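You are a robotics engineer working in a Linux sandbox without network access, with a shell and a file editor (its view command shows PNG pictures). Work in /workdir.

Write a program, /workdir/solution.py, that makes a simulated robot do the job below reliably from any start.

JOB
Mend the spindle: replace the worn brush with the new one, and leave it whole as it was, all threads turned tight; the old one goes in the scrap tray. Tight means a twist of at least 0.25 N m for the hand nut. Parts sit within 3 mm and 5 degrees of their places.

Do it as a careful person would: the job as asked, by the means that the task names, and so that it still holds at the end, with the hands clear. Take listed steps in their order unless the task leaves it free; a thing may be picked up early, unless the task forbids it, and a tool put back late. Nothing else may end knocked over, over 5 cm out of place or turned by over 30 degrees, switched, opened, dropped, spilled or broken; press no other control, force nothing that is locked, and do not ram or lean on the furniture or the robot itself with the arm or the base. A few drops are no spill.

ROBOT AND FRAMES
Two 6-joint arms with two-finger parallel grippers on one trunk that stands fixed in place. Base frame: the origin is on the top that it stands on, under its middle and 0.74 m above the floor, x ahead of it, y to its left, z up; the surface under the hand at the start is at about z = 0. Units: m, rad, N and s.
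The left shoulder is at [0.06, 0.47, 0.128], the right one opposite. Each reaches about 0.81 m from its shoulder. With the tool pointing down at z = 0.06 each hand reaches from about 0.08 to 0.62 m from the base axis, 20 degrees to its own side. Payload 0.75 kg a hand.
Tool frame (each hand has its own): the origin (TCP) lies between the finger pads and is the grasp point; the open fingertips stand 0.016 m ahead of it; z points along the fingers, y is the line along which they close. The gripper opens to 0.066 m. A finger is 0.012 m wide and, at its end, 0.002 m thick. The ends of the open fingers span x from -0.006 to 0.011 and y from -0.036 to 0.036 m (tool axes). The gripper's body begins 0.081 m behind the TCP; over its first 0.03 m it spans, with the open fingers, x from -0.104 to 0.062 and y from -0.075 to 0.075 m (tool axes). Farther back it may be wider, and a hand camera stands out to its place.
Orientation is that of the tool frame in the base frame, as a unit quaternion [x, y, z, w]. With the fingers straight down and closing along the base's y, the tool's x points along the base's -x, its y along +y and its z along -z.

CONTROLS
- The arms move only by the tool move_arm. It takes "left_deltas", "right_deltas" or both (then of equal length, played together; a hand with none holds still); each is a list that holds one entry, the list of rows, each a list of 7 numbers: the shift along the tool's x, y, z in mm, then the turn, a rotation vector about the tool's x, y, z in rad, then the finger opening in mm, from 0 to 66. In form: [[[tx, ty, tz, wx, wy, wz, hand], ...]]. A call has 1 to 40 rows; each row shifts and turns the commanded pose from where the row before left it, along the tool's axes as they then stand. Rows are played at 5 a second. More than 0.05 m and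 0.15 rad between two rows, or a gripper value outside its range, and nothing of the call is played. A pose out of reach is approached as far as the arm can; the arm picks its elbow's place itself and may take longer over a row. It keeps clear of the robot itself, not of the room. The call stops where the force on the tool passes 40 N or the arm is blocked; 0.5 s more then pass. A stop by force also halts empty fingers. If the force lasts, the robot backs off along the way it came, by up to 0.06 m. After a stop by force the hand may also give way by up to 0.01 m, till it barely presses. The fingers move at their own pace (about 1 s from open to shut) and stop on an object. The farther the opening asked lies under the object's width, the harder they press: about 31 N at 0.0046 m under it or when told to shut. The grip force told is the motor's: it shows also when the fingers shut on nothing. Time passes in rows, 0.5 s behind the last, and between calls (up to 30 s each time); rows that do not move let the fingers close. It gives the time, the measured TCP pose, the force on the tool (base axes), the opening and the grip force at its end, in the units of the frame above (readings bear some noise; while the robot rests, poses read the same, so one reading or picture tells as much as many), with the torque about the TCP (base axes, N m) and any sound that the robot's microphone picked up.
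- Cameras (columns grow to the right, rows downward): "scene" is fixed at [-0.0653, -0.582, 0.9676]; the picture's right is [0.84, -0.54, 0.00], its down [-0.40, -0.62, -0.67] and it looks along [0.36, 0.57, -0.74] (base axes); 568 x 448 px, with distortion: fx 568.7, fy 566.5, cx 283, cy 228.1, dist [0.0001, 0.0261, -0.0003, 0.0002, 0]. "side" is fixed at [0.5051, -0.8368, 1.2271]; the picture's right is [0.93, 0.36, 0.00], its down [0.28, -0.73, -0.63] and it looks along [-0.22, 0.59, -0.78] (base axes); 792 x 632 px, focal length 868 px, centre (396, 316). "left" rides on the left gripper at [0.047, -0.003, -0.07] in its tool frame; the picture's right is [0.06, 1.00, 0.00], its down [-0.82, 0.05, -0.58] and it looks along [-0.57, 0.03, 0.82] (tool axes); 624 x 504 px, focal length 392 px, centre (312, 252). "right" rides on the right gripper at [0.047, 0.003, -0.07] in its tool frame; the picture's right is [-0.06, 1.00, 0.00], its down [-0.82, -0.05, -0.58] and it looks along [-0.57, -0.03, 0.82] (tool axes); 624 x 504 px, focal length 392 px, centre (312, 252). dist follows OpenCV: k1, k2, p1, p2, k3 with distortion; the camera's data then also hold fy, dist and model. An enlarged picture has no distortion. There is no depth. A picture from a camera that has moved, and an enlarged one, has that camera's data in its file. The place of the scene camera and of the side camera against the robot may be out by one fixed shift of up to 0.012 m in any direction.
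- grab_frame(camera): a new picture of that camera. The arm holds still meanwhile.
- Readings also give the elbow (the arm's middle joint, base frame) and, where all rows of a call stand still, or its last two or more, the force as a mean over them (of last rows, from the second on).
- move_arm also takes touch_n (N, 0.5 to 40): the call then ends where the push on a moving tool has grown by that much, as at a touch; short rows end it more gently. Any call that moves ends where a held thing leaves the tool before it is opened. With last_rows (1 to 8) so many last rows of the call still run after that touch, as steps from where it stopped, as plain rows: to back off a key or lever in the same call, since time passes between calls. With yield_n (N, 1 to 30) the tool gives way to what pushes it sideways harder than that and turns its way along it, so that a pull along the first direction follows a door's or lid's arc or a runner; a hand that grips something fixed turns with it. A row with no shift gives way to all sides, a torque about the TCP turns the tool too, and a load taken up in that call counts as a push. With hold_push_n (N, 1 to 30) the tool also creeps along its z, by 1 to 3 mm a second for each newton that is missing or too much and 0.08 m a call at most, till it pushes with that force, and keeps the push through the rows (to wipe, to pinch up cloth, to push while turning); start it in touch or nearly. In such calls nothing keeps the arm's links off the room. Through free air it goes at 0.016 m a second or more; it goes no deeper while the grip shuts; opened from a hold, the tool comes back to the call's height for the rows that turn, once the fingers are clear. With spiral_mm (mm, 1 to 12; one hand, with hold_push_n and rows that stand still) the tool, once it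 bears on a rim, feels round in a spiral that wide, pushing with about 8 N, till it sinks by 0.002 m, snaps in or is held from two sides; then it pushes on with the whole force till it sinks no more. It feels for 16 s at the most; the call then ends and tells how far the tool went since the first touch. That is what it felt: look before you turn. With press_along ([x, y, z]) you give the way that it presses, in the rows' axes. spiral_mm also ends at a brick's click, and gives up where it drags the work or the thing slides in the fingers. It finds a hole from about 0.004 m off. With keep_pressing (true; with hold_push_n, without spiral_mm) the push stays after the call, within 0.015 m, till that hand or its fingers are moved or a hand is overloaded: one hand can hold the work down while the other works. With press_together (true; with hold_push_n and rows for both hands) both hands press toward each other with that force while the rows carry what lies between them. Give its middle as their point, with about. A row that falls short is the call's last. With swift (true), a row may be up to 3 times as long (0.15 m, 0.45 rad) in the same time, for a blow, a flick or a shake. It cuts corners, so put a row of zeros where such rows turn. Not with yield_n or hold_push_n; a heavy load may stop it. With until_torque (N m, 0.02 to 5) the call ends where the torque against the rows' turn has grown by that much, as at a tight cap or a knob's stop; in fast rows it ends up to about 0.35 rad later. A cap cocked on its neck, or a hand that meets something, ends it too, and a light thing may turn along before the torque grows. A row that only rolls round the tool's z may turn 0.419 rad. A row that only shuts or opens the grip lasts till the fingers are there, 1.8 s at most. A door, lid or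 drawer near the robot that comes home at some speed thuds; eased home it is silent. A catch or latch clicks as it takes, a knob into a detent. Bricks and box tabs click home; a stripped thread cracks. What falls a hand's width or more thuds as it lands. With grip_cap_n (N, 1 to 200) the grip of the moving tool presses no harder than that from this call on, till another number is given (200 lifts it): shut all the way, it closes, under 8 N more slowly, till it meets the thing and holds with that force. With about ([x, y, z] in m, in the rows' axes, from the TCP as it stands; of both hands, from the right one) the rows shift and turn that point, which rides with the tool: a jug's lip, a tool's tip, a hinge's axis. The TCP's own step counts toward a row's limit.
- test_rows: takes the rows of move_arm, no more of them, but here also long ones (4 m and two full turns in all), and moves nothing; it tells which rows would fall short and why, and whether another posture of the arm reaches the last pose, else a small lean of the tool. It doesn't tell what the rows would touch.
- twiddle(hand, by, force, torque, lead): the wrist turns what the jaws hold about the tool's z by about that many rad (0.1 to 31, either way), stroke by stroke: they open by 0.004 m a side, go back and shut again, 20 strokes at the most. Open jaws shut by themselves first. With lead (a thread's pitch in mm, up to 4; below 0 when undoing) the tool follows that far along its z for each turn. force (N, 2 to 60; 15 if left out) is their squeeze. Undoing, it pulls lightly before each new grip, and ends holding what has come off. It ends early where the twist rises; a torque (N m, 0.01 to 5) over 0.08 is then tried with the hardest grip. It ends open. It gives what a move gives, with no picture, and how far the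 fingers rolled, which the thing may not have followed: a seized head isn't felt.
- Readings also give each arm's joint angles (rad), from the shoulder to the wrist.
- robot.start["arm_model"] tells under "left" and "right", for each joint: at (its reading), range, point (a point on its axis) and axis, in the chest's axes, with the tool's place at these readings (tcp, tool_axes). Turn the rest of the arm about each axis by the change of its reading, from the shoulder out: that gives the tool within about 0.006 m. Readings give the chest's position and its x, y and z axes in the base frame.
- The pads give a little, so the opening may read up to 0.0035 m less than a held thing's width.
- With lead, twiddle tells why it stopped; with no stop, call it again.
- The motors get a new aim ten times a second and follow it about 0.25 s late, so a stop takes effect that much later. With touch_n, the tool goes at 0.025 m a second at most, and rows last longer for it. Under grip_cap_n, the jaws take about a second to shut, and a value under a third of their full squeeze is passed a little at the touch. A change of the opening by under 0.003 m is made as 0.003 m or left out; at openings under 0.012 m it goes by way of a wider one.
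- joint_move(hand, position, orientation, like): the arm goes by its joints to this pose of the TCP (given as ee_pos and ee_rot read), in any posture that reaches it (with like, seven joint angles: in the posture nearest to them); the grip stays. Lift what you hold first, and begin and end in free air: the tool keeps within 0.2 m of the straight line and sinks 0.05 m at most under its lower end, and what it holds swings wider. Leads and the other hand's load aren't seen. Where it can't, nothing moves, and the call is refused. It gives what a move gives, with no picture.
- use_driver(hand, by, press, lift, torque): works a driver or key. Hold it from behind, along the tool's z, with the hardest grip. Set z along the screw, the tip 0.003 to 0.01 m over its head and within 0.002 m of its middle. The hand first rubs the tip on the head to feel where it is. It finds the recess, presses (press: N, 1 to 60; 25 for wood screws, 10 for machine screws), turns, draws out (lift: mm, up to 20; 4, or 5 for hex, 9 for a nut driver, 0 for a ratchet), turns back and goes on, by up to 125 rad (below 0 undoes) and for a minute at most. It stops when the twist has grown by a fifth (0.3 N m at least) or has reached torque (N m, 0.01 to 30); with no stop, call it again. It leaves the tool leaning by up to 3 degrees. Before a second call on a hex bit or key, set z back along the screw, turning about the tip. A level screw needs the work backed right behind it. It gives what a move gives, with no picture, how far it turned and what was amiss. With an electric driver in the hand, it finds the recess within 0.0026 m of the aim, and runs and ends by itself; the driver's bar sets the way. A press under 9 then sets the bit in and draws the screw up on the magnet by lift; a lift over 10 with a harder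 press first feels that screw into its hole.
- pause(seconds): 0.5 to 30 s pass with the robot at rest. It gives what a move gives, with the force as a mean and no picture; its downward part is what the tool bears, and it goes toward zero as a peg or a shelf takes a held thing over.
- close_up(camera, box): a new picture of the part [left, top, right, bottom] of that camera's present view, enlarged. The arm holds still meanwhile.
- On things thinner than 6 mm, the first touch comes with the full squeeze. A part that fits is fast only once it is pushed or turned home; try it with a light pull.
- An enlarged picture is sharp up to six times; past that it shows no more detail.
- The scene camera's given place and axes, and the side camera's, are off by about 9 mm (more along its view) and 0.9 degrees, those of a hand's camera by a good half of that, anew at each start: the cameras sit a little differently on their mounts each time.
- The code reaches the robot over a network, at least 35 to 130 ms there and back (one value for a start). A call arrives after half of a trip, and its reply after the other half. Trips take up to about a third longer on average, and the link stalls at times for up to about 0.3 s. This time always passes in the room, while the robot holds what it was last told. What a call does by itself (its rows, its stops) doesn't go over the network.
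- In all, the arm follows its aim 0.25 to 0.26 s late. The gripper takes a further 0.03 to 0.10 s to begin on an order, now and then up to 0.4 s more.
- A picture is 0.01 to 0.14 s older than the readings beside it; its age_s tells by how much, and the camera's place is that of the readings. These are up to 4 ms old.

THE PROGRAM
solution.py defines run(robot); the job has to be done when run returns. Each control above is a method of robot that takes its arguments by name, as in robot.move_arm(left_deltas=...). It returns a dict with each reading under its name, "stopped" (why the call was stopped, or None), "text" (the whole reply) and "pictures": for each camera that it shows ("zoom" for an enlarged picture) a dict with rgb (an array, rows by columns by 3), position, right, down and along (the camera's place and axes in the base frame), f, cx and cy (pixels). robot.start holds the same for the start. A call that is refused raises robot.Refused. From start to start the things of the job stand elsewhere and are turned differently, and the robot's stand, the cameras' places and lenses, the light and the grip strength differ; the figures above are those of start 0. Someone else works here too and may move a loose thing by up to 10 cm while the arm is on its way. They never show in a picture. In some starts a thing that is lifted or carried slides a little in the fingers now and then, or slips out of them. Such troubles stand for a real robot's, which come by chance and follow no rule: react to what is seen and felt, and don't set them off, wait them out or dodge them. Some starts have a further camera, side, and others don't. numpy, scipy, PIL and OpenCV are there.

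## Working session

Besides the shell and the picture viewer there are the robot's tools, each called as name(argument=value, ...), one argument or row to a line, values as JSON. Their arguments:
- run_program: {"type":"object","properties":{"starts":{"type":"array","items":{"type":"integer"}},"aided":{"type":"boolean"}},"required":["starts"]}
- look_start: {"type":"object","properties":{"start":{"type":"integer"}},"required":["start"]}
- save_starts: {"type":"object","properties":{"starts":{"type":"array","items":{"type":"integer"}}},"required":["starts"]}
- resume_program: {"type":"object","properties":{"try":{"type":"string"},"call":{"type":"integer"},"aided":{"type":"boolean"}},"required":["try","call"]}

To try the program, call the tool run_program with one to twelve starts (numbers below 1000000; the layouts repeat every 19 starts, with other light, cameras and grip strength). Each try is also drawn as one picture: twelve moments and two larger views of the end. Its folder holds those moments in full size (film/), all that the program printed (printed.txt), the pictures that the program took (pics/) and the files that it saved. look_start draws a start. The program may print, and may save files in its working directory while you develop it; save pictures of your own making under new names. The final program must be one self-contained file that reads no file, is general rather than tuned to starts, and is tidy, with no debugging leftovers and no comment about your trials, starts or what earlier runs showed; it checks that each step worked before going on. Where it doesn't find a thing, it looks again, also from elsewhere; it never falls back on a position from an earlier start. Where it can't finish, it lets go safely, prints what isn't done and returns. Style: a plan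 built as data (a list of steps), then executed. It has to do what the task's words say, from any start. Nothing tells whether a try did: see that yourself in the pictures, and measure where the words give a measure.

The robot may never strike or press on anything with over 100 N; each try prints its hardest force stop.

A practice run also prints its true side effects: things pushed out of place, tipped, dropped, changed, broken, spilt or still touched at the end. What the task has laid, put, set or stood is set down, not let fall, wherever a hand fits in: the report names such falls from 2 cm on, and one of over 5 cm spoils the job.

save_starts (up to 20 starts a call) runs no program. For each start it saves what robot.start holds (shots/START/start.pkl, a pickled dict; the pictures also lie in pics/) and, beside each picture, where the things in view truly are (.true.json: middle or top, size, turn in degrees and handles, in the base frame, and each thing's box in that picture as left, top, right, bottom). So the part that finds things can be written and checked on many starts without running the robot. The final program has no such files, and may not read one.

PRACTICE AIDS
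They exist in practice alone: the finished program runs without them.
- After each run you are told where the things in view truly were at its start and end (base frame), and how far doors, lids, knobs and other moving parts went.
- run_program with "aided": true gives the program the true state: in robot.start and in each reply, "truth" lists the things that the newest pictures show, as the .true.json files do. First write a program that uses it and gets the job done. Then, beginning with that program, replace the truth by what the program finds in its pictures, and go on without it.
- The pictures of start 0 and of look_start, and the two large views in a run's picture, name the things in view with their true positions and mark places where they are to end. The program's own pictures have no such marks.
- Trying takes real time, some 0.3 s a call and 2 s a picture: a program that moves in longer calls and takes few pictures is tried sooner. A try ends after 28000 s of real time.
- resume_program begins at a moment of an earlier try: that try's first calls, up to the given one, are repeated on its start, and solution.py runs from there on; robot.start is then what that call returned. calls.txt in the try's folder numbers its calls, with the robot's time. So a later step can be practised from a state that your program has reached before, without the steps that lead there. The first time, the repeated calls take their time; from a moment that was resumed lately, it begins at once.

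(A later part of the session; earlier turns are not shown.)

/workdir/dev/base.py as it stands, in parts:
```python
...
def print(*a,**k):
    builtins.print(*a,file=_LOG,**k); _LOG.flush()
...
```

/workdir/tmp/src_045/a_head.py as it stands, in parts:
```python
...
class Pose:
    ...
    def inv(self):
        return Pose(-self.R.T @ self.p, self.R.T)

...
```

run_program(
  starts=[86,87,88,89,90,91,92,93,94,95,96,97],
)

```text
start 86: the program ran to its end; ended at 746 s after 379 calls; force stops 0; side effects: none; picture: runs/045_start86/film.png
truly, at the start (base frame, m): new brush middle [0.215, -0.02, 0.016], turned -83.0 degrees; felt disc middle [0.18, 0.15, 0.1], turned -90.0 degrees; cotton mop middle [0.18, 0.15, 0.131], turned -90.0 degrees; clamp flange middle [0.18, 0.15, 0.155], turned -90.0 degrees; hand nut middle [0.18, 0.15, 0.174], turned -90.0 degrees; worn brush middle [0.18, 0.15, 0.056], turned -90.0 degrees; scrap tray top [0.143, -0.256, 0.004], turned -18.0 degrees; leaflet middle [0.509, 0.25, 0.133], turned -86.0 degrees; scrap tray middle [0.143, -0.256, 0.013], turned -18.0 degrees
truly, at the end (base frame, m): new brush middle [0.18, 0.151, 0.056], turned -61.0 degrees; felt disc middle [0.18, 0.149, 0.101], turned -91.0 degrees; cotton mop middle [0.18, 0.15, 0.131], turned -91.0 degrees; clamp flange middle [0.18, 0.15, 0.155], turned -91.0 degrees; hand nut middle [0.18, 0.15, 0.174], turned -73.0 degrees; worn brush middle [0.145, -0.254, 0.02], turned -58.0 degrees; scrap tray top [0.143, -0.256, 0.004], turned -18.0 degrees; scrap tray middle [0.143, -0.256, 0.013], turned -18.0 degrees
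The spindle is mended.

start 87: the program ran to its end; ended at 735 s after 374 calls; force stops 0; side effects: none; picture: runs/045_start87/film.png
truly, at the start (base frame, m): new brush middle [0.257, -0.03, 0.016], turned 128.0 degrees; felt disc middle [0.28, 0.2, 0.1], turned -90.0 degrees; cotton mop middle [0.28, 0.2, 0.131], turned -90.0 degrees; clamp flange middle [0.28, 0.2, 0.155], turned -90.0 degrees; hand nut middle [0.28, 0.2, 0.174], turned -90.0 degrees; worn brush middle [0.28, 0.2, 0.056], turned -90.0 degrees; scrap tray top [0.44, -0.175, 0.004], turned -90.0 degrees; leaflet middle [0.509, 0.17, 0.133], turned -78.0 degrees
truly, at the end (base frame, m): new brush middle [0.28, 0.201, 0.056], turned 127.0 degrees; felt disc middle [0.28, 0.2, 0.101], turned -89.0 degrees; cotton mop middle [0.28, 0.2, 0.131], turned -90.0 degrees; clamp flange middle [0.28, 0.2, 0.155], turned -90.0 degrees; hand nut middle [0.28, 0.2, 0.174], turned -55.0 degrees; worn brush middle [0.446, -0.172, 0.02], turned -107.0 degrees; scrap tray top [0.44, -0.175, 0.004], turned -90.0 degrees; leaflet middle [0.509, 0.17, 0.133], turned -78.0 degrees
Trying to start the hand nut on its thread: the fingers did not close on the hand nut.
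The spindle is mended.

start 88: the program ran to its end; ended at 719 s after 367 calls; force stops 0; side effects: none; picture: runs/045_start88/film.png
truly, at the start (base frame, m): new brush middle [0.351, -0.013, 0.016], turned -12.0 degrees; felt disc middle [0.28, 0.1, 0.1], turned -90.0 degrees; cotton mop middle [0.28, 0.1, 0.131], turned -90.0 degrees; clamp flange middle [0.28, 0.1, 0.155], turned -90.0 degrees; hand nut middle [0.28, 0.1, 0.174], turned -90.0 degrees; worn brush middle [0.28, 0.1, 0.056], turned -90.0 degrees; scrap tray top [0.2, -0.205, 0.004], turned -77.0 degrees; leaflet middle [0.578, 0.035, 0.133], turned -90.0 degrees; scrap tray middle [0.2, -0.205, 0.013], turned -77.0 degrees
truly, at the end (base frame, m): new brush middle [0.28, 0.101, 0.056], turned -2.0 degrees; felt disc middle [0.28, 0.1, 0.101], turned -87.0 degrees; cotton mop middle [0.28, 0.1, 0.131], turned -84.0 degrees; clamp flange middle [0.28, 0.1, 0.155], turned -81.0 degrees; hand nut middle [0.28, 0.1, 0.174], turned -65.0 degrees; worn brush middle [0.204, -0.199, 0.02], turned -80.0 degrees; scrap tray top [0.2, -0.205, 0.004], turned -77.0 degrees; scrap tray middle [0.2, -0.205, 0.013], turned -77.0 degrees
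Trying to put on the cotton mop: the cotton mop slipped out of the fingers.
The spindle is mended.

start 89: the program ran to its end; ended at 699 s after 369 calls; force stops 0; side effects: none; picture: runs/045_start89/film.png
truly, at the start (base frame, m): new brush middle [0.085, -0.163, 0.016], turned 70.0 degrees; felt disc middle [0.28, 0.15, 0.1], turned -90.0 degrees; cotton mop middle [0.28, 0.15, 0.131], turned -90.0 degrees; clamp flange middle [0.28, 0.15, 0.155], turned -90.0 degrees; hand nut middle [0.28, 0.15, 0.174], turned -90.0 degrees; worn brush middle [0.28, 0.15, 0.056], turned -90.0 degrees; scrap tray top [0.44, -0.225, 0.004], turned -90.0 degrees; leaflet middle [0.582, 0.103, 0.133], turned -95.0 degrees; scrap tray middle [0.44, -0.225, 0.013], turned -90.0 degrees
truly, at the end (base frame, m): new brush middle [0.28, 0.151, 0.056], turned 18.0 degrees; felt disc middle [0.281, 0.15, 0.101], turned -88.0 degrees; cotton mop middle [0.28, 0.15, 0.131], turned -89.0 degrees; clamp flange middle [0.28, 0.15, 0.155], turned -79.0 degrees; hand nut middle [0.28, 0.15, 0.174], turned -64.0 degrees; worn brush middle [0.445, -0.22, 0.02], turned -126.0 degrees; scrap tray top [0.44, -0.225, 0.004], turned -90.0 degrees
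The spindle is mended.

start 90: the program ran to its end; ended at 781 s after 417 calls; force stops 0; side effects: none; picture: runs/045_start90/film.png
truly, at the start (base frame, m): new brush middle [0.199, -0.062, 0.016], turned -144.0 degrees; felt disc middle [0.28, 0.15, 0.1], turned -90.0 degrees; cotton mop middle [0.28, 0.15, 0.131], turned -90.0 degrees; clamp flange middle [0.28, 0.15, 0.155], turned -90.0 degrees; hand nut middle [0.28, 0.15, 0.174], turned -90.0 degrees; worn brush middle [0.28, 0.15, 0.056], turned -90.0 degrees; scrap tray top [0.44, -0.225, 0.004], turned -90.0 degrees; leaflet middle [0.521, 0.125, 0.133], turned -90.0 degrees; scrap tray middle [0.44, -0.225, 0.013], turned -90.0 degrees
truly, at the end (base frame, m): new brush middle [0.28, 0.151, 0.056], turned -146.0 degrees; felt disc middle [0.28, 0.15, 0.101], turned -81.0 degrees; cotton mop middle [0.28, 0.149, 0.131], turned -74.0 degrees; clamp flange middle [0.28, 0.15, 0.155], turned -88.0 degrees; hand nut middle [0.28, 0.15, 0.174], turned -62.0 degrees; worn brush middle [0.445, -0.222, 0.02], turned -125.0 degrees; scrap tray top [0.44, -0.225, 0.004], turned -90.0 degrees
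Trying to put on the spacer: the spacer slipped out of the fingers.
Trying to put on the cotton mop: the fingers did not close on the cotton mop.
The spindle is mended.

start 91: the program ran to its end; ended at 850 s after 391 calls; force stops 0; side effects: none; picture: runs/045_start91/film.png
truly, at the start (base frame, m): new brush middle [0.315, 0.025, 0.016], turned -98.0 degrees; felt disc middle [0.23, 0.1, 0.1], turned -90.0 degrees; cotton mop middle [0.23, 0.1, 0.131], turned -90.0 degrees; clamp flange middle [0.23, 0.1, 0.155], turned -90.0 degrees; hand nut middle [0.23, 0.1, 0.174], turned -90.0 degrees; worn brush middle [0.23, 0.1, 0.056], turned -90.0 degrees; scrap tray top [0.39, -0.275, 0.004], turned -90.0 degrees; leaflet middle [0.492, 0.23, 0.133], turned -88.0 degrees; scrap tray middle [0.39, -0.275, 0.013], turned -90.0 degrees
truly, at the end (base frame, m): new brush middle [0.23, 0.101, 0.056], turned -79.0 degrees; felt disc middle [0.23, 0.1, 0.101], turned -88.0 degrees; cotton mop middle [0.23, 0.1, 0.131], turned -88.0 degrees; clamp flange middle [0.23, 0.1, 0.155], turned -87.0 degrees; hand nut middle [0.23, 0.1, 0.174], turned 154.0 degrees; worn brush middle [0.396, -0.271, 0.02], turned -146.0 degrees; scrap tray top [0.39, -0.275, 0.004], turned -90.0 degrees; scrap tray middle [0.39, -0.275, 0.013], turned -90.0 degrees; leaflet middle [0.492, 0.23, 0.133], turned -88.0 degrees
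Trying to take off the hand nut: the hand nut slipped out of the fingers.
The spindle is mended.

start 92: the program ran to its end; ended at 837 s after 411 calls; force stops 0; side effects: none; picture: runs/045_start92/film.png
truly, at the start (base frame, m): new brush middle [0.186, -0.096, 0.016], turned -150.0 degrees; felt disc middle [0.28, 0.15, 0.1], turned -90.0 degrees; cotton mop middle [0.28, 0.15, 0.131], turned -90.0 degrees; clamp flange middle [0.28, 0.15, 0.155], turned -90.0 degrees; hand nut middle [0.28, 0.15, 0.174], turned -90.0 degrees; worn brush middle [0.28, 0.15, 0.056], turned -90.0 degrees; scrap tray top [0.44, -0.225, 0.004], turned -90.0 degrees; leaflet middle [0.507, 0.119, 0.133], turned -80.0 degrees; scrap tray middle [0.44, -0.225, 0.013], turned -90.0 degrees
truly, at the end (base frame, m): new brush middle [0.28, 0.15, 0.056], turned -163.0 degrees; felt disc middle [0.28, 0.15, 0.101], turned -79.0 degrees; cotton mop middle [0.28, 0.15, 0.131], turned -87.0 degrees; clamp flange middle [0.28, 0.15, 0.155], turned -122.0 degrees; hand nut middle [0.28, 0.15, 0.174], turned -107.0 degrees; worn brush middle [0.447, -0.222, 0.02], turned -124.0 degrees; scrap tray top [0.44, -0.225, 0.004], turned -90.0 degrees; scrap tray middle [0.44, -0.225, 0.013], turned -90.0 degrees
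Trying to put on the spacer: the spacer slipped out of the fingers.
Trying to put on the spacer: the spacer slipped out of the fingers.
Trying to put on the clamp flange: the fingers did not close on the clamp flange.
The spindle is mended.

start 93: the program ran to its end; ended at 707 s after 366 calls; force stops 0; side effects: none; picture: runs/045_start93/film.png
truly, at the start (base frame, m): new brush middle [0.211, 0.005, 0.016], turned 142.0 degrees; felt disc middle [0.28, 0.15, 0.1], turned -90.0 degrees; cotton mop middle [0.28, 0.15, 0.131], turned -90.0 degrees; clamp flange middle [0.28, 0.15, 0.155], turned -90.0 degrees; hand nut middle [0.28, 0.15, 0.174], turned -90.0 degrees; worn brush middle [0.28, 0.15, 0.056], turned -90.0 degrees; scrap tray top [0.24, -0.192, 0.004], turned -95.0 degrees; leaflet middle [0.528, 0.108, 0.133], turned -107.0 degrees; scrap tray middle [0.24, -0.192, 0.013], turned -95.0 degrees
truly, at the end (base frame, m): new brush middle [0.28, 0.15, 0.056], turned 150.0 degrees; felt disc middle [0.28, 0.15, 0.101], turned -85.0 degrees; cotton mop middle [0.281, 0.15, 0.131], turned -85.0 degrees; clamp flange middle [0.279, 0.15, 0.155], turned -75.0 degrees; hand nut middle [0.28, 0.15, 0.174], turned -61.0 degrees; worn brush middle [0.242, -0.188, 0.02], turned -93.0 degrees; scrap tray top [0.24, -0.192, 0.004], turned -95.0 degrees; scrap tray middle [0.24, -0.192, 0.013], turned -95.0 degrees
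The spindle is mended.

start 94: the program ran to its end; ended at 809 s after 407 calls; force stops 0; side effects: none; picture: runs/045_start94/film.png
truly, at the start (base frame, m): new brush middle [0.21, -0.09, 0.016], turned 79.0 degrees; felt disc middle [0.28, 0.15, 0.1], turned -90.0 degrees; cotton mop middle [0.28, 0.15, 0.131], turned -90.0 degrees; clamp flange middle [0.28, 0.15, 0.155], turned -90.0 degrees; hand nut middle [0.28, 0.15, 0.174], turned -90.0 degrees; worn brush middle [0.28, 0.15, 0.056], turned -90.0 degrees; scrap tray top [0.44, -0.225, 0.004], turned -90.0 degrees; leaflet middle [0.505, 0.18, 0.133], turned -76.0 degrees; scrap tray middle [0.44, -0.225, 0.013], turned -90.0 degrees
truly, at the end (base frame, m): new brush middle [0.28, 0.149, 0.056], turned 79.0 degrees; felt disc middle [0.28, 0.149, 0.101], turned -64.0 degrees; cotton mop middle [0.281, 0.15, 0.131], turned -86.0 degrees; clamp flange middle [0.28, 0.15, 0.155], turned -79.0 degrees; hand nut middle [0.28, 0.15, 0.174], turned -62.0 degrees; worn brush middle [0.443, -0.223, 0.02], turned -128.0 degrees; scrap tray top [0.44, -0.225, 0.004], turned -90.0 degrees; leaflet middle [0.505, 0.18, 0.133], turned -76.0 degrees
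Trying to put on the spacer: the spacer slipped out of the fingers.
Trying to put on the cotton mop: the cotton mop slipped out of the fingers.
Trying to put on the clamp flange: the clamp flange slipped out of the fingers.
The spindle is mended.

start 95: the program ran to its end; ended at 844 s after 436 calls; force stops 0; side effects: none; picture: runs/045_start95/film.png
truly, at the start (base frame, m): new brush middle [0.178, -0.146, 0.016], turned 81.0 degrees; felt disc middle [0.28, 0.2, 0.1], turned -90.0 degrees; cotton mop middle [0.28, 0.2, 0.131], turned -90.0 degrees; clamp flange middle [0.28, 0.2, 0.155], turned -90.0 degrees; hand nut middle [0.28, 0.2, 0.174], turned -90.0 degrees; worn brush middle [0.28, 0.2, 0.056], turned -90.0 degrees; scrap tray top [0.44, -0.175, 0.004], turned -90.0 degrees; leaflet middle [0.546, 0.352, 0.133], turned -78.0 degrees
truly, at the end (base frame, m): new brush middle [0.281, 0.2, 0.056], turned 139.0 degrees; felt disc middle [0.28, 0.2, 0.101], turned -84.0 degrees; cotton mop middle [0.28, 0.2, 0.131], turned -85.0 degrees; clamp flange middle [0.28, 0.2, 0.155], turned -99.0 degrees; hand nut middle [0.28, 0.2, 0.174], turned -10.0 degrees; worn brush middle [0.448, -0.165, 0.02], turned -104.0 degrees; scrap tray top [0.44, -0.175, 0.004], turned -90.0 degrees; leaflet middle [0.546, 0.352, 0.133], turned -78.0 degrees
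Trying to put on the new brush: the new brush slipped out of the fingers.
Trying to put on the new brush: the fingers did not close on the new brush.
The spindle is mended.

start 96: the program ran to its end; ended at 766 s after 373 calls; force stops 0; side effects: none; picture: runs/045_start96/film.png
truly, at the start (base frame, m): new brush middle [0.124, -0.074, 0.016], turned 75.0 degrees; felt disc middle [0.23, 0.15, 0.1], turned -90.0 degrees; cotton mop middle [0.23, 0.15, 0.131], turned -90.0 degrees; clamp flange middle [0.23, 0.15, 0.155], turned -90.0 degrees; hand nut middle [0.23, 0.15, 0.174], turned -90.0 degrees; worn brush middle [0.23, 0.15, 0.056], turned -90.0 degrees; scrap tray top [0.39, -0.225, 0.004], turned -90.0 degrees; leaflet middle [0.491, 0.306, 0.133], turned -71.0 degrees; scrap tray middle [0.39, -0.225, 0.013], turned -90.0 degrees
truly, at the end (base frame, m): new brush middle [0.23, 0.151, 0.056], turned 68.0 degrees; felt disc middle [0.23, 0.15, 0.101], turned -90.0 degrees; cotton mop middle [0.23, 0.15, 0.131], turned -88.0 degrees; clamp flange middle [0.23, 0.15, 0.155], turned -67.0 degrees; hand nut middle [0.23, 0.15, 0.174], turned -68.0 degrees; worn brush middle [0.396, -0.22, 0.02], turned -128.0 degrees; scrap tray top [0.39, -0.225, 0.004], turned -90.0 degrees; leaflet middle [0.491, 0.306, 0.133], turned -71.0 degrees; scrap tray middle [0.39, -0.225, 0.013], turned -90.0 degrees
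The spindle is mended.

start 97: the program ran to its end; ended at 706 s after 365 calls; force stops 0; side effects: none; picture: runs/045_start97/film.png
truly, at the start (base frame, m): new brush middle [0.325, 0.06, 0.016], turned -37.0 degrees; felt disc middle [0.23, 0.2, 0.1], turned -90.0 degrees; cotton mop middle [0.23, 0.2, 0.131], turned -90.0 degrees; clamp flange middle [0.23, 0.2, 0.155], turned -90.0 degrees; hand nut middle [0.23, 0.2, 0.174], turned -90.0 degrees; worn brush middle [0.23, 0.2, 0.056], turned -90.0 degrees; scrap tray top [0.39, -0.175, 0.004], turned -90.0 degrees; leaflet middle [0.6, 0.108, 0.133], turned -88.0 degrees; scrap tray middle [0.39, -0.175, 0.013], turned -90.0 degrees
truly, at the end (base frame, m): new brush middle [0.23, 0.2, 0.056], turned -34.0 degrees; felt disc middle [0.23, 0.2, 0.101], turned -89.0 degrees; cotton mop middle [0.23, 0.2, 0.131], turned -98.0 degrees; clamp flange middle [0.23, 0.2, 0.155], turned -82.0 degrees; hand nut middle [0.23, 0.2, 0.174], turned -62.0 degrees; worn brush middle [0.396, -0.174, 0.02], turned -111.0 degrees; scrap tray top [0.39, -0.175, 0.004], turned -90.0 degrees; scrap tray middle [0.39, -0.175, 0.013], turned -90.0 degrees
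The spindle is mended.
```

```bash
cd /workdir && cat src/[a-y]_*.py | cmp - solution.py && echo same && wc -l solution.py && ls runs | tail -14 && grep -nE "open\(|truth|pickle|imwrite|start [0-9]|debug" solution.py | head
```

```text
same
1864 solution.py
044_start2
044_start4
045_start86
045_start87
045_start88
045_start89
045_start90
045_start91
045_start92
045_start93
045_start94
045_start95
045_start96
045_start97
```

View /workdir/runs/045_start94/film.png

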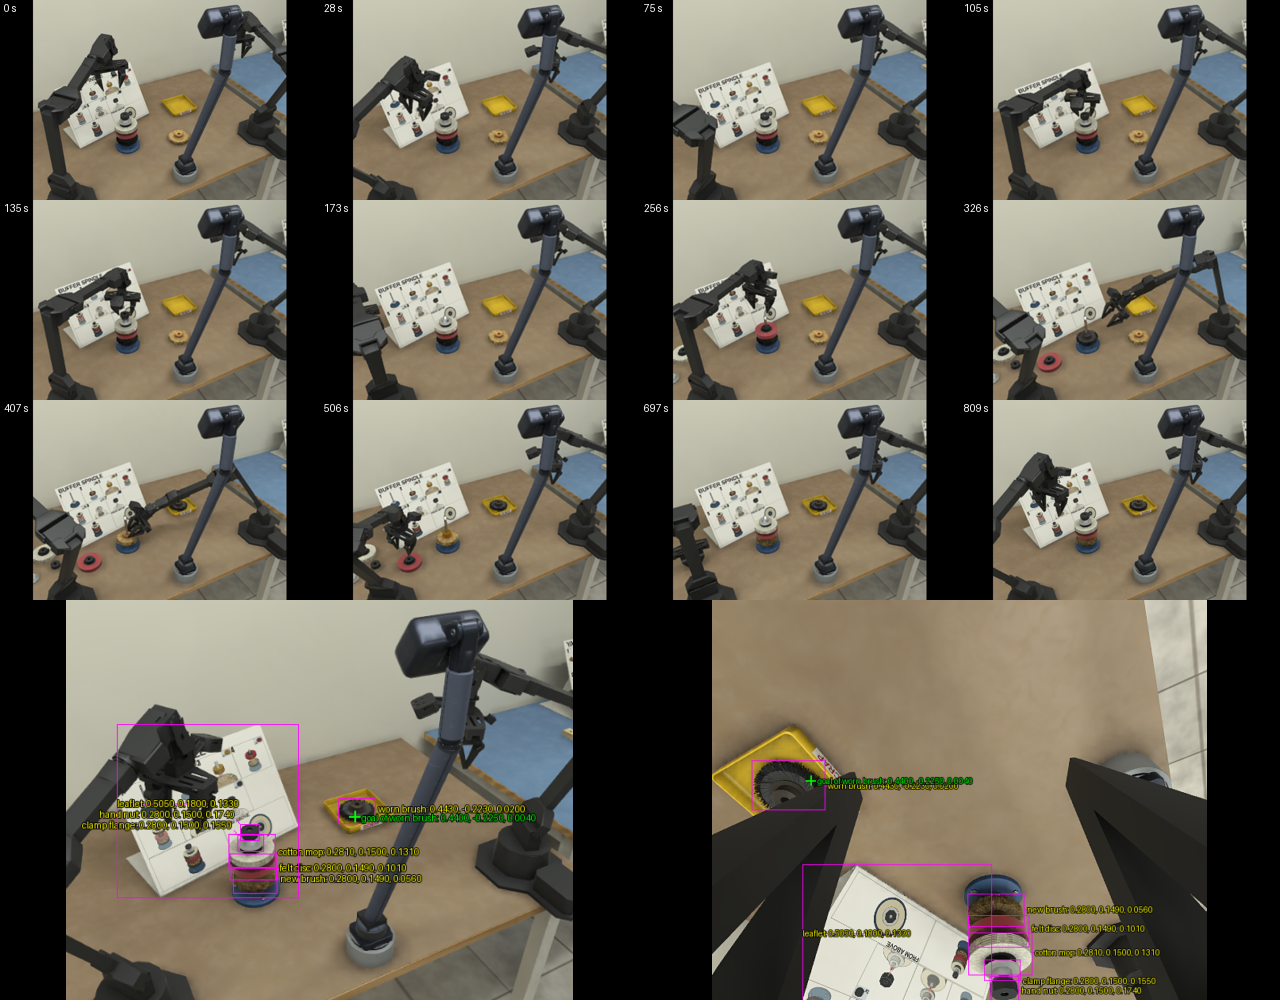

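run_program(
  starts=[98,99,100,101,102,103,104,105,106,107,108,109],
)

```text
start 98: the program ran to its end; ended at 687 s after 358 calls; force stops 0; side effects: none; picture: runs/046_start98/film.png
truly, at the start (base frame, m): new brush middle [0.285, -0.194, 0.016], turned 135.0 degrees; felt disc middle [0.28, 0.15, 0.1], turned -90.0 degrees; cotton mop middle [0.28, 0.15, 0.131], turned -90.0 degrees; clamp flange middle [0.28, 0.15, 0.155], turned -90.0 degrees; hand nut middle [0.28, 0.15, 0.174], turned -90.0 degrees; worn brush middle [0.28, 0.15, 0.056], turned -90.0 degrees; scrap tray top [0.316, -0.014, 0.004], turned -75.0 degrees; scrap tray middle [0.316, -0.014, 0.013], turned -75.0 degrees; leaflet middle [0.592, 0.16, 0.133], turned -96.0 degrees
truly, at the end (base frame, m): new brush middle [0.28, 0.15, 0.056], turned 138.0 degrees; felt disc middle [0.28, 0.15, 0.101], turned -89.0 degrees; cotton mop middle [0.28, 0.15, 0.131], turned -39.0 degrees; clamp flange middle [0.28, 0.151, 0.155], turned -80.0 degrees; hand nut middle [0.28, 0.15, 0.174], turned -64.0 degrees; worn brush middle [0.32, -0.007, 0.02], turned -90.0 degrees; scrap tray top [0.316, -0.014, 0.004], turned -75.0 degrees
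The spindle is mended.

start 99: the program ran to its end; ended at 728 s after 365 calls; force stops 0; side effects: none; picture: runs/046_start99/film.png
truly, at the start (base frame, m): new brush middle [0.307, -0.217, 0.016], turned 39.0 degrees; felt disc middle [0.23, 0.2, 0.1], turned -90.0 degrees; cotton mop middle [0.23, 0.2, 0.131], turned -90.0 degrees; clamp flange middle [0.23, 0.2, 0.155], turned -90.0 degrees; hand nut middle [0.23, 0.2, 0.174], turned -90.0 degrees; worn brush middle [0.23, 0.2, 0.056], turned -90.0 degrees; scrap tray top [0.255, -0.008, 0.004], turned 147.0 degrees; leaflet middle [0.541, 0.092, 0.133], turned -102.0 degrees; scrap tray middle [0.255, -0.008, 0.013], turned 147.0 degrees
truly, at the end (base frame, m): new brush middle [0.23, 0.201, 0.056], turned 42.0 degrees; felt disc middle [0.23, 0.2, 0.101], turned -90.0 degrees; cotton mop middle [0.23, 0.2, 0.131], turned -87.0 degrees; clamp flange middle [0.23, 0.2, 0.155], turned -85.0 degrees; hand nut middle [0.23, 0.2, 0.174], turned -63.0 degrees; worn brush middle [0.259, 0.001, 0.02], turned -65.0 degrees; scrap tray top [0.255, -0.007, 0.004], turned 147.0 degrees; scrap tray middle [0.255, -0.007, 0.013], turned 147.0 degrees
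The spindle is mended.

start 100: the program ran to its end; ended at 733 s after 370 calls; force stops 0; side effects: none; picture: runs/046_start100/film.png
truly, at the start (base frame, m): new brush middle [0.212, 0.074, 0.016], turned -5.0 degrees; felt disc middle [0.28, 0.2, 0.1], turned -90.0 degrees; cotton mop middle [0.28, 0.2, 0.131], turned -90.0 degrees; clamp flange middle [0.28, 0.2, 0.155], turned -90.0 degrees; hand nut middle [0.28, 0.2, 0.174], turned -90.0 degrees; worn brush middle [0.28, 0.2, 0.056], turned -90.0 degrees; scrap tray top [0.254, -0.217, 0.004], turned -52.0 degrees; leaflet middle [0.586, 0.333, 0.133], turned -108.0 degrees; scrap tray middle [0.254, -0.217, 0.013], turned -52.0 degrees
truly, at the end (base frame, m): new brush middle [0.28, 0.201, 0.056], turned -31.0 degrees; felt disc middle [0.28, 0.2, 0.101], turned -118.0 degrees; cotton mop middle [0.28, 0.199, 0.131], turned -89.0 degrees; clamp flange middle [0.28, 0.2, 0.155], turned -88.0 degrees; hand nut middle [0.28, 0.2, 0.174], turned -57.0 degrees; worn brush middle [0.258, -0.216, 0.02], turned -70.0 degrees; scrap tray top [0.254, -0.217, 0.004], turned -52.0 degrees; scrap tray middle [0.254, -0.217, 0.013], turned -52.0 degrees
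The spindle is mended.

start 101: the program ran to its end; ended at 770 s after 371 calls; force stops 0; side effects: none; picture: runs/046_start101/film.png
truly, at the start (base frame, m): new brush middle [0.257, -0.015, 0.016], turned -116.0 degrees; felt disc middle [0.28, 0.15, 0.1], turned -90.0 degrees; cotton mop middle [0.28, 0.15, 0.131], turned -90.0 degrees; clamp flange middle [0.28, 0.15, 0.155], turned -90.0 degrees; hand nut middle [0.28, 0.15, 0.174], turned -90.0 degrees; worn brush middle [0.28, 0.15, 0.056], turned -90.0 degrees; scrap tray top [0.31, -0.206, 0.004], turned 30.0 degrees; leaflet middle [0.503, 0.278, 0.133], turned -83.0 degrees; scrap tray middle [0.31, -0.206, 0.013], turned 30.0 degrees
truly, at the end (base frame, m): new brush middle [0.28, 0.15, 0.056], turned -116.0 degrees; felt disc middle [0.28, 0.15, 0.101], turned -89.0 degrees; cotton mop middle [0.28, 0.15, 0.131], turned -89.0 degrees; clamp flange middle [0.28, 0.15, 0.155], turned -78.0 degrees; hand nut middle [0.28, 0.15, 0.174], turned -107.0 degrees; worn brush middle [0.312, -0.199, 0.02], turned -112.0 degrees; scrap tray top [0.31, -0.206, 0.004], turned 30.0 degrees; scrap tray middle [0.31, -0.206, 0.013], turned 30.0 degrees; leaflet middle [0.503, 0.278, 0.133], turned -83.0 degrees
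The spindle is mended.

start 102: the program ran to its end; ended at 702 s after 368 calls; force stops 0; side effects: none; picture: runs/046_start102/film.png
truly, at the start (base frame, m): new brush middle [0.319, -0.258, 0.016], turned -3.0 degrees; felt disc middle [0.28, 0.1, 0.1], turned -90.0 degrees; cotton mop middle [0.28, 0.1, 0.131], turned -90.0 degrees; clamp flange middle [0.28, 0.1, 0.155], turned -90.0 degrees; hand nut middle [0.28, 0.1, 0.174], turned -90.0 degrees; worn brush middle [0.28, 0.1, 0.056], turned -90.0 degrees; scrap tray top [0.234, -0.073, 0.004], turned -137.0 degrees; scrap tray middle [0.234, -0.073, 0.013], turned -137.0 degrees; leaflet middle [0.544, -0.014, 0.133], turned -103.0 degrees
truly, at the end (base frame, m): new brush middle [0.28, 0.101, 0.056], turned 17.0 degrees; felt disc middle [0.28, 0.1, 0.101], turned -90.0 degrees; cotton mop middle [0.28, 0.1, 0.131], turned -88.0 degrees; clamp flange middle [0.28, 0.1, 0.155], turned -82.0 degrees; hand nut middle [0.28, 0.1, 0.174], turned -65.0 degrees; worn brush middle [0.236, -0.066, 0.02], turned -90.0 degrees; scrap tray top [0.234, -0.073, 0.004], turned -137.0 degrees; scrap tray middle [0.234, -0.073, 0.013], turned -137.0 degrees
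The spindle is mended.

start 103: the program ran to its end; ended at 723 s after 365 calls; force stops 0; side effects: none; picture: runs/046_start103/film.png
truly, at the start (base frame, m): new brush middle [0.245, 0.022, 0.016], turned 102.0 degrees; felt disc middle [0.28, 0.15, 0.1], turned -90.0 degrees; cotton mop middle [0.28, 0.15, 0.131], turned -90.0 degrees; clamp flange middle [0.28, 0.15, 0.155], turned -90.0 degrees; hand nut middle [0.28, 0.15, 0.174], turned -90.0 degrees; worn brush middle [0.28, 0.15, 0.056], turned -90.0 degrees; scrap tray top [0.44, -0.225, 0.004], turned -90.0 degrees; leaflet middle [0.561, 0.117, 0.133], turned -95.0 degrees; scrap tray middle [0.44, -0.225, 0.013], turned -90.0 degrees
truly, at the end (base frame, m): new brush middle [0.28, 0.151, 0.056], turned 97.0 degrees; felt disc middle [0.28, 0.15, 0.101], turned -85.0 degrees; cotton mop middle [0.28, 0.15, 0.131], turned -90.0 degrees; clamp flange middle [0.28, 0.15, 0.155], turned -88.0 degrees; hand nut middle [0.28, 0.15, 0.174], turned -60.0 degrees; worn brush middle [0.445, -0.22, 0.02], turned -114.0 degrees; scrap tray top [0.44, -0.225, 0.004], turned -90.0 degrees; scrap tray middle [0.44, -0.225, 0.013], turned -90.0 degrees
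The spindle is mended.

start 104: the program ran to its end; ended at 793 s after 388 calls; force stops 0; side effects: none; picture: runs/046_start104/film.png
truly, at the start (base frame, m): new brush middle [0.235, -0.048, 0.016], turned -58.0 degrees; felt disc middle [0.28, 0.15, 0.1], turned -90.0 degrees; cotton mop middle [0.28, 0.15, 0.131], turned -90.0 degrees; clamp flange middle [0.28, 0.15, 0.155], turned -90.0 degrees; hand nut middle [0.28, 0.15, 0.174], turned -90.0 degrees; worn brush middle [0.28, 0.15, 0.056], turned -90.0 degrees; scrap tray top [0.315, -0.267, 0.004], turned 39.0 degrees; leaflet middle [0.505, 0.173, 0.133], turned -108.0 degrees; scrap tray middle [0.315, -0.267, 0.013], turned 39.0 degrees
truly, at the end (base frame, m): new brush middle [0.28, 0.151, 0.056], turned -70.0 degrees; felt disc middle [0.28, 0.15, 0.101], turned -127.0 degrees; cotton mop middle [0.28, 0.15, 0.131], turned -83.0 degrees; clamp flange middle [0.28, 0.15, 0.155], turned -87.0 degrees; hand nut middle [0.28, 0.15, 0.174], turned -61.0 degrees; worn brush middle [0.317, -0.261, 0.02], turned -109.0 degrees; scrap tray top [0.315, -0.267, 0.004], turned 39.0 degrees; scrap tray middle [0.315, -0.267, 0.013], turned 39.0 degrees; leaflet middle [0.505, 0.173, 0.133], turned -108.0 degrees
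Trying to put on the spacer: the spacer slipped out of the fingers.
Trying to put on the felt disc: the fingers did not close on the felt disc.
The spindle is mended.

start 105: the program ran to its end; ended at 796 s after 406 calls; force stops 0; side effects: none; picture: runs/046_start105/film.png
truly, at the start (base frame, m): new brush middle [0.215, -0.02, 0.016], turned -83.0 degrees; felt disc middle [0.18, 0.15, 0.1], turned -90.0 degrees; cotton mop middle [0.18, 0.15, 0.131], turned -90.0 degrees; clamp flange middle [0.18, 0.15, 0.155], turned -90.0 degrees; hand nut middle [0.18, 0.15, 0.174], turned -90.0 degrees; worn brush middle [0.18, 0.15, 0.056], turned -90.0 degrees; scrap tray top [0.143, -0.256, 0.004], turned -18.0 degrees; leaflet middle [0.509, 0.25, 0.133], turned -86.0 degrees; scrap tray middle [0.143, -0.256, 0.013], turned -18.0 degrees
truly, at the end (base frame, m): new brush middle [0.18, 0.151, 0.056], turned -51.0 degrees; felt disc middle [0.18, 0.15, 0.101], turned -91.0 degrees; cotton mop middle [0.18, 0.15, 0.131], turned -92.0 degrees; clamp flange middle [0.18, 0.15, 0.155], turned -91.0 degrees; hand nut middle [0.18, 0.15, 0.174], turned -119.0 degrees; worn brush middle [0.146, -0.249, 0.02], turned -74.0 degrees; scrap tray top [0.143, -0.256, 0.004], turned -18.0 degrees; scrap tray middle [0.143, -0.256, 0.013], turned -18.0 degrees
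Trying to put on the felt disc: the felt disc slipped out of the fingers.
Trying to put on the cotton mop: the cotton mop slipped out of the fingers.
The spindle is mended.

start 106: the program ran to its end; ended at 773 s after 374 calls; force stops 0; side effects: none; picture: runs/046_start106/film.png
truly, at the start (base frame, m): new brush middle [0.257, -0.03, 0.016], turned 128.0 degrees; felt disc middle [0.28, 0.2, 0.1], turned -90.0 degrees; cotton mop middle [0.28, 0.2, 0.131], turned -90.0 degrees; clamp flange middle [0.28, 0.2, 0.155], turned -90.0 degrees; hand nut middle [0.28, 0.2, 0.174], turned -90.0 degrees; worn brush middle [0.28, 0.2, 0.056], turned -90.0 degrees; scrap tray top [0.44, -0.175, 0.004], turned -90.0 degrees; leaflet middle [0.509, 0.17, 0.133], turned -78.0 degrees
truly, at the end (base frame, m): new brush middle [0.28, 0.2, 0.056], turned 127.0 degrees; felt disc middle [0.28, 0.2, 0.101], turned -84.0 degrees; cotton mop middle [0.28, 0.2, 0.131], turned -89.0 degrees; clamp flange middle [0.28, 0.2, 0.155], turned -89.0 degrees; hand nut middle [0.28, 0.2, 0.174], turned -57.0 degrees; worn brush middle [0.444, -0.17, 0.02], turned -106.0 degrees; scrap tray top [0.44, -0.175, 0.004], turned -90.0 degrees; leaflet middle [0.509, 0.17, 0.133], turned -78.0 degrees
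The spindle is mended.

start 107: the program ran to its end; ended at 692 s after 363 calls; force stops 0; side effects: none; picture: runs/046_start107/film.png
truly, at the start (base frame, m): new brush middle [0.351, -0.013, 0.016], turned -12.0 degrees; felt disc middle [0.28, 0.1, 0.1], turned -90.0 degrees; cotton mop middle [0.28, 0.1, 0.131], turned -90.0 degrees; clamp flange middle [0.28, 0.1, 0.155], turned -90.0 degrees; hand nut middle [0.28, 0.1, 0.174], turned -90.0 degrees; worn brush middle [0.28, 0.1, 0.056], turned -90.0 degrees; scrap tray top [0.2, -0.205, 0.004], turned -77.0 degrees; scrap tray middle [0.2, -0.205, 0.013], turned -77.0 degrees; leaflet middle [0.578, 0.035, 0.133], turned -90.0 degrees
truly, at the end (base frame, m): new brush middle [0.28, 0.1, 0.056], turned -20.0 degrees; felt disc middle [0.28, 0.1, 0.101], turned -87.0 degrees; cotton mop middle [0.28, 0.1, 0.131], turned -88.0 degrees; clamp flange middle [0.28, 0.1, 0.155], turned -82.0 degrees; hand nut middle [0.28, 0.1, 0.174], turned -66.0 degrees; worn brush middle [0.202, -0.198, 0.02], turned -80.0 degrees; scrap tray top [0.2, -0.205, 0.004], turned -77.0 degrees; scrap tray middle [0.2, -0.205, 0.013], turned -77.0 degrees
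The spindle is mended.

start 108: the program ran to its end; ended at 751 s after 399 calls; force stops 0; side effects: none; picture: runs/046_start108/film.png
truly, at the start (base frame, m): new brush middle [0.085, -0.163, 0.016], turned 70.0 degrees; felt disc middle [0.28, 0.15, 0.1], turned -90.0 degrees; cotton mop middle [0.28, 0.15, 0.131], turned -90.0 degrees; clamp flange middle [0.28, 0.15, 0.155], turned -90.0 degrees; hand nut middle [0.28, 0.15, 0.174], turned -90.0 degrees; worn brush middle [0.28, 0.15, 0.056], turned -90.0 degrees; scrap tray top [0.44, -0.225, 0.004], turned -90.0 degrees; scrap tray middle [0.44, -0.225, 0.013], turned -90.0 degrees; leaflet middle [0.582, 0.104, 0.133], turned -95.0 degrees
truly, at the end (base frame, m): new brush middle [0.28, 0.151, 0.056], turned 19.0 degrees; felt disc middle [0.28, 0.15, 0.101], turned -88.0 degrees; cotton mop middle [0.28, 0.15, 0.131], turned -88.0 degrees; clamp flange middle [0.28, 0.15, 0.155], turned -139.0 degrees; hand nut middle [0.28, 0.15, 0.174], turned -62.0 degrees; worn brush middle [0.448, -0.219, 0.02], turned -113.0 degrees; scrap tray top [0.441, -0.224, 0.004], turned -90.0 degrees
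Trying to put on the clamp flange: the fingers did not close on the clamp flange.
The spindle is mended.

start 109: the program ran to its end; ended at 740 s after 352 calls; force stops 0; side effects: none; picture: runs/046_start109/film.png
truly, at the start (base frame, m): new brush middle [0.199, -0.062, 0.016], turned -144.0 degrees; felt disc middle [0.28, 0.15, 0.1], turned -90.0 degrees; cotton mop middle [0.28, 0.15, 0.131], turned -90.0 degrees; clamp flange middle [0.28, 0.15, 0.155], turned -90.0 degrees; hand nut middle [0.28, 0.15, 0.174], turned -90.0 degrees; worn brush middle [0.28, 0.15, 0.056], turned -90.0 degrees; scrap tray top [0.44, -0.225, 0.004], turned -90.0 degrees; leaflet middle [0.521, 0.125, 0.133], turned -90.0 degrees; scrap tray middle [0.44, -0.225, 0.013], turned -90.0 degrees
truly, at the end (base frame, m): new brush middle [0.28, 0.151, 0.056], turned -146.0 degrees; felt disc middle [0.28, 0.15, 0.101], turned -87.0 degrees; cotton mop middle [0.28, 0.15, 0.131], turned -88.0 degrees; clamp flange middle [0.28, 0.15, 0.155], turned -80.0 degrees; hand nut middle [0.28, 0.15, 0.174], turned -77.0 degrees; worn brush middle [0.444, -0.221, 0.02], turned -126.0 degrees; scrap tray top [0.44, -0.225, 0.004], turned -90.0 degrees
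The spindle is mended.
```

```bash
cd /workdir && ls runs/046_start105 && for s in 100 101 105; do echo == $s; tail -28 runs/046_start$s/calls.txt | cut -c1-220; done; grep -n "def tighten" -A62 solution.py
```

```text
calls.txt
film
film.png
pics
printed.txt
solution.py
== 100
343 672.3 s move_arm
344 675.7 s move_arm
345 676.7 s move_arm
346 678.3 s move_arm
347 681.8 s move_arm
348 682.8 s move_arm
349 686.2 s move_arm
350 687.9 s move_arm
351 691.3 s move_arm
352 692.3 s move_arm
353 695.7 s move_arm
354 697.3 s move_arm
355 700.7 s move_arm
356 701.8 s move_arm
357 705.3 s move_arm
358 706.5 s move_arm
359 713.8 s move_arm
360 715.0 s move_arm
361 716.2 s move_arm
362 717.4 s move_arm
363 718.6 s move_arm
364 720.0 s move_arm
365 721.2 s move_arm
366 722.5 s move_arm
367 723.5 s move_arm
368 728.5 s move_arm
369 728.6 s close_up
370 733.4 s move_arm
== 101
344 711.1 s move_arm
345 714.7 s move_arm
346 715.7 s move_arm
347 719.1 s move_arm
348 720.1 s move_arm
349 721.7 s move_arm
350 725.2 s move_arm
351 726.6 s move_arm
352 730.0 s move_arm
353 731.0 s move_arm
354 732.3 s move_arm
355 735.7 s move_arm
356 736.7 s move_arm
357 740.1 s move_arm
358 741.7 s move_arm
359 748.9 s move_arm
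360 750.1 s move_arm
361 751.3 s move_arm
362 752.5 s move_arm
363 753.7 s move_arm
364 755.0 s move_arm
365 756.2 s move_arm
366 757.4 s move_arm
367 758.6 s move_arm
368 759.6 s move_arm
369 764.6 s move_arm
370 764.8 s close_up
371 769.8 s move_arm
== 105
379 742.8 s move_arm
380 746.2 s move_arm
381 747.1 s move_arm
382 748.1 s move_arm
383 749.1 s move_arm
384 752.4 s move_arm
385 753.4 s move_arm
386 756.8 s move_arm
387 757.7 s move_arm
388 758.7 s move_arm
389 759.8 s move_arm
390 763.2 s move_arm
391 764.2 s move_arm
392 767.5 s move_arm
393 768.5 s move_arm
394 775.8 s move_arm
395 777.0 s move_arm
396 778.1 s move_arm
397 779.3 s move_arm
398 780.4 s move_arm
399 781.6 s move_arm
400 782.7 s move_arm
401 783.9 s move_arm
402 785.1 s move_arm
403 786.0 s move_arm
404 791.0 s move_arm
405 791.0 s close_up
406 795.8 s move_arm
1776:    def tighten(self):
1777-        arm = self.near
1778-        if self.hand is None:
1779-            self.grasp_nut(arm, ROLL - 0.2)
1780-        for _ in range(14):
1781-            if arm.roll < 0.6 - ROLL:
1782-                self.regrip(arm, ROLL)
1783-            near_seat = self.nut_rise < 1.5 * PITCH
1784-            if self.turn_nut(arm, -ROLL - arm.roll, 0.15 if near_seat else 0.41, until_torque=0.2):
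1785-                while arm.roll > -ROLL:
1786-                    arm.play(arm.roll_rows(-0.04) + arm.still(2))
1787-                    if arm.torque[2] > TIGHT:
1788-                        self.nut_rise = 0.0
1789-                        self.let_go()
1790-                        return
1791-        raise Trouble("the hand nut does not get tight")
1792-
1793-    # ---- whole steps
1794-
1795-    def bring(self, name, put):
1796-        """Take the part from wherever it is, and put it where it has to go."""
1797-        if self.tray is None:
1798-            self.look_for_tray()
1799-        if name not in self.stack and name not in self.loose:
1800-            self.find_again(name)
1801-        if name in self.stack and put is Job.slide_on:
1802-            return
1803-        (self.take_from_spindle if name in self.stack else self.take_from_table)(name)
1804-        put(self, name)
1805-
1806-    def finish(self):
1807-        seated = self.is_seated(NUT)
1808-        for arm in self.arms:
1809-            self.stand_back(arm)
1810-        if not seated:
1811-            raise Trouble("the hand nut is not seen in its place")
1812-
1813-    def regain(self):
1814-        """After a trouble: lift the hands clear, and lay down what they carry."""
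1815-        if self.part in self.stack:
1816-            self.hand = None
1817-        for arm in self.arms:
1818-            if arm is not self.hand and arm.fingers != OPEN:
1819-                arm.grip(OPEN)
1820-            if arm is self.hand and np.linalg.norm(flat(self.underside - arm.spindle)) < 0.01:
1821-                self.draw_off()
1822-            self.rise(arm)
1823-        if self.hand:
1824-            self.lay_aside(self.part)
1825-
1826-    def give_up(self):
1827-        self.regain()
1828-        for arm in self.arms:
1829-            self.stand_back(arm)
1830-
1831-
1832-PLAN = [
1833-    ("find the things", Job.survey),
1834-    *[(f"take off the {name}", Job.bring, name, Job.lay_aside) for name in reversed(UPPER)],
1835-    ("put the worn brush in the scrap tray", Job.bring, WORN, Job.scrap),
1836-    *[(f"put on the {name}", Job.bring, name, Job.slide_on) for name in [NEW, *UPPER[:-1]]],
1837-    ("start the hand nut on its thread", Job.bring, NUT, Job.start_on_thread),
1838-    ("turn the hand nut tight", Job.tighten),
```

View /workdir/runs/046_start105/film.png

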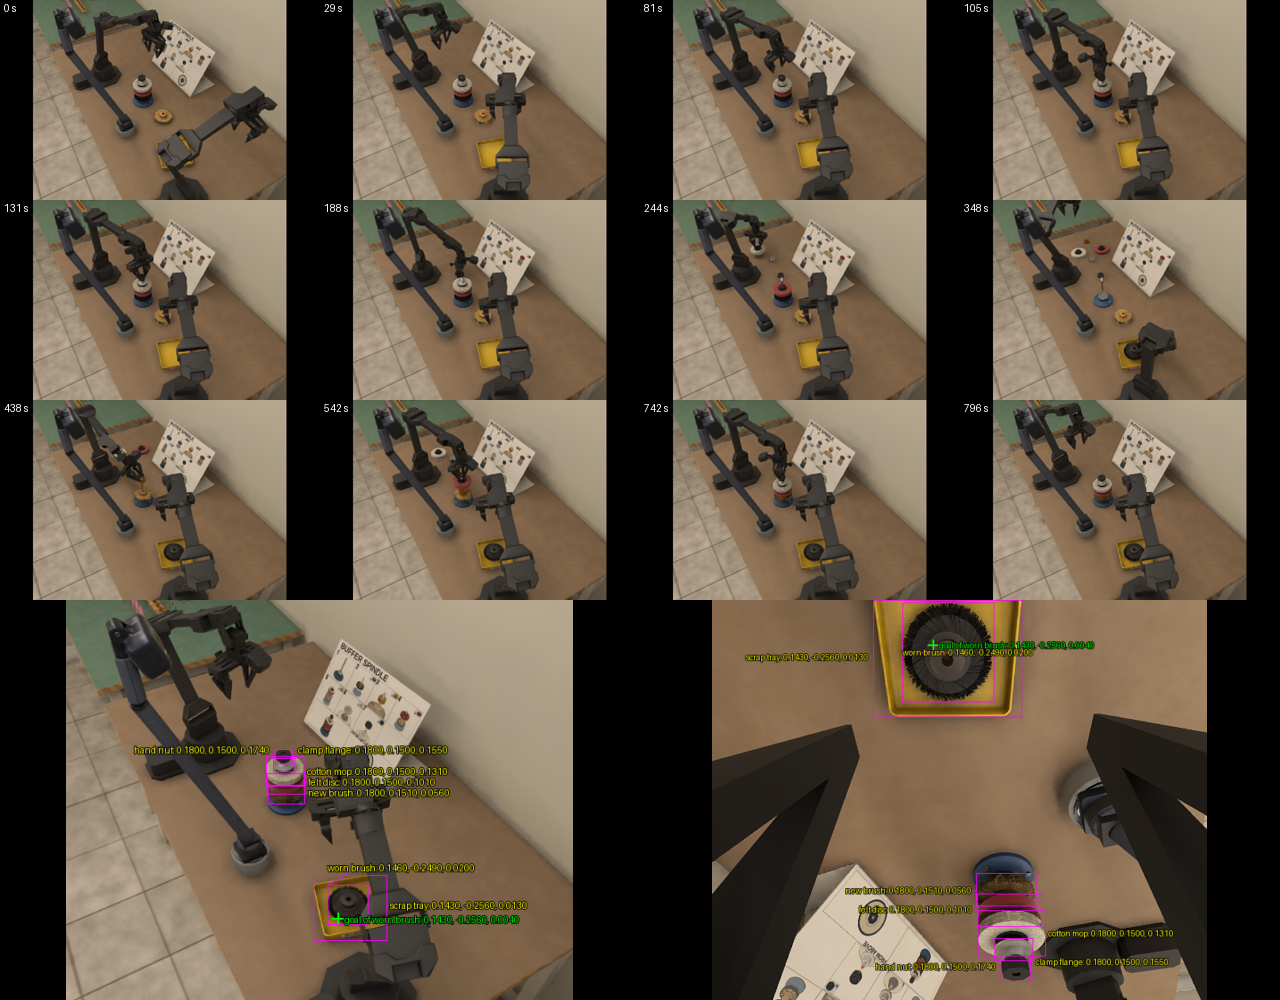

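```bash
cd /workdir && cp solution.py tmp/solution_final.py && md5sum solution.py runs/046_start105/solution.py runs/045_start94/solution.py && cat > solution.py <<'EOF'
import numpy as np
from scipy.spatial.transform import Rotation as R


def run(robot):
    s = robot.start
    side = min(("left", "right"), key=lambda h: s[h + "_opening"])
    r0 = R.from_quat(s[side + "_ee_rot"])
    print(side, "opening", s[side + "_opening"], "torque", s[side + "_wrist_torque"])
    out = []
    for k in range(36):
        rows = [[0, 0, 0, 0, 0, -0.03, 0]] + [[0, 0, 0, 0, 0, 0, 0]] * 2
        s = robot.move_arm(**{side + "_deltas": [rows]})
        a = np.degrees((R.from_quat(s[side + "_ee_rot"]) * r0.inv()).as_rotvec()[2])
        out.append(f"{a:.0f}:{s[side + '_wrist_torque'][2]:.2f}")
    print(" ".join(out), "opening", s[side + "_opening"])
EOF
```

```text
fce766cc82a2747d6197097153ad01ea  solution.py
fce766cc82a2747d6197097153ad01ea  runs/046_start105/solution.py
fce766cc82a2747d6197097153ad01ea  runs/045_start94/solution.py
```

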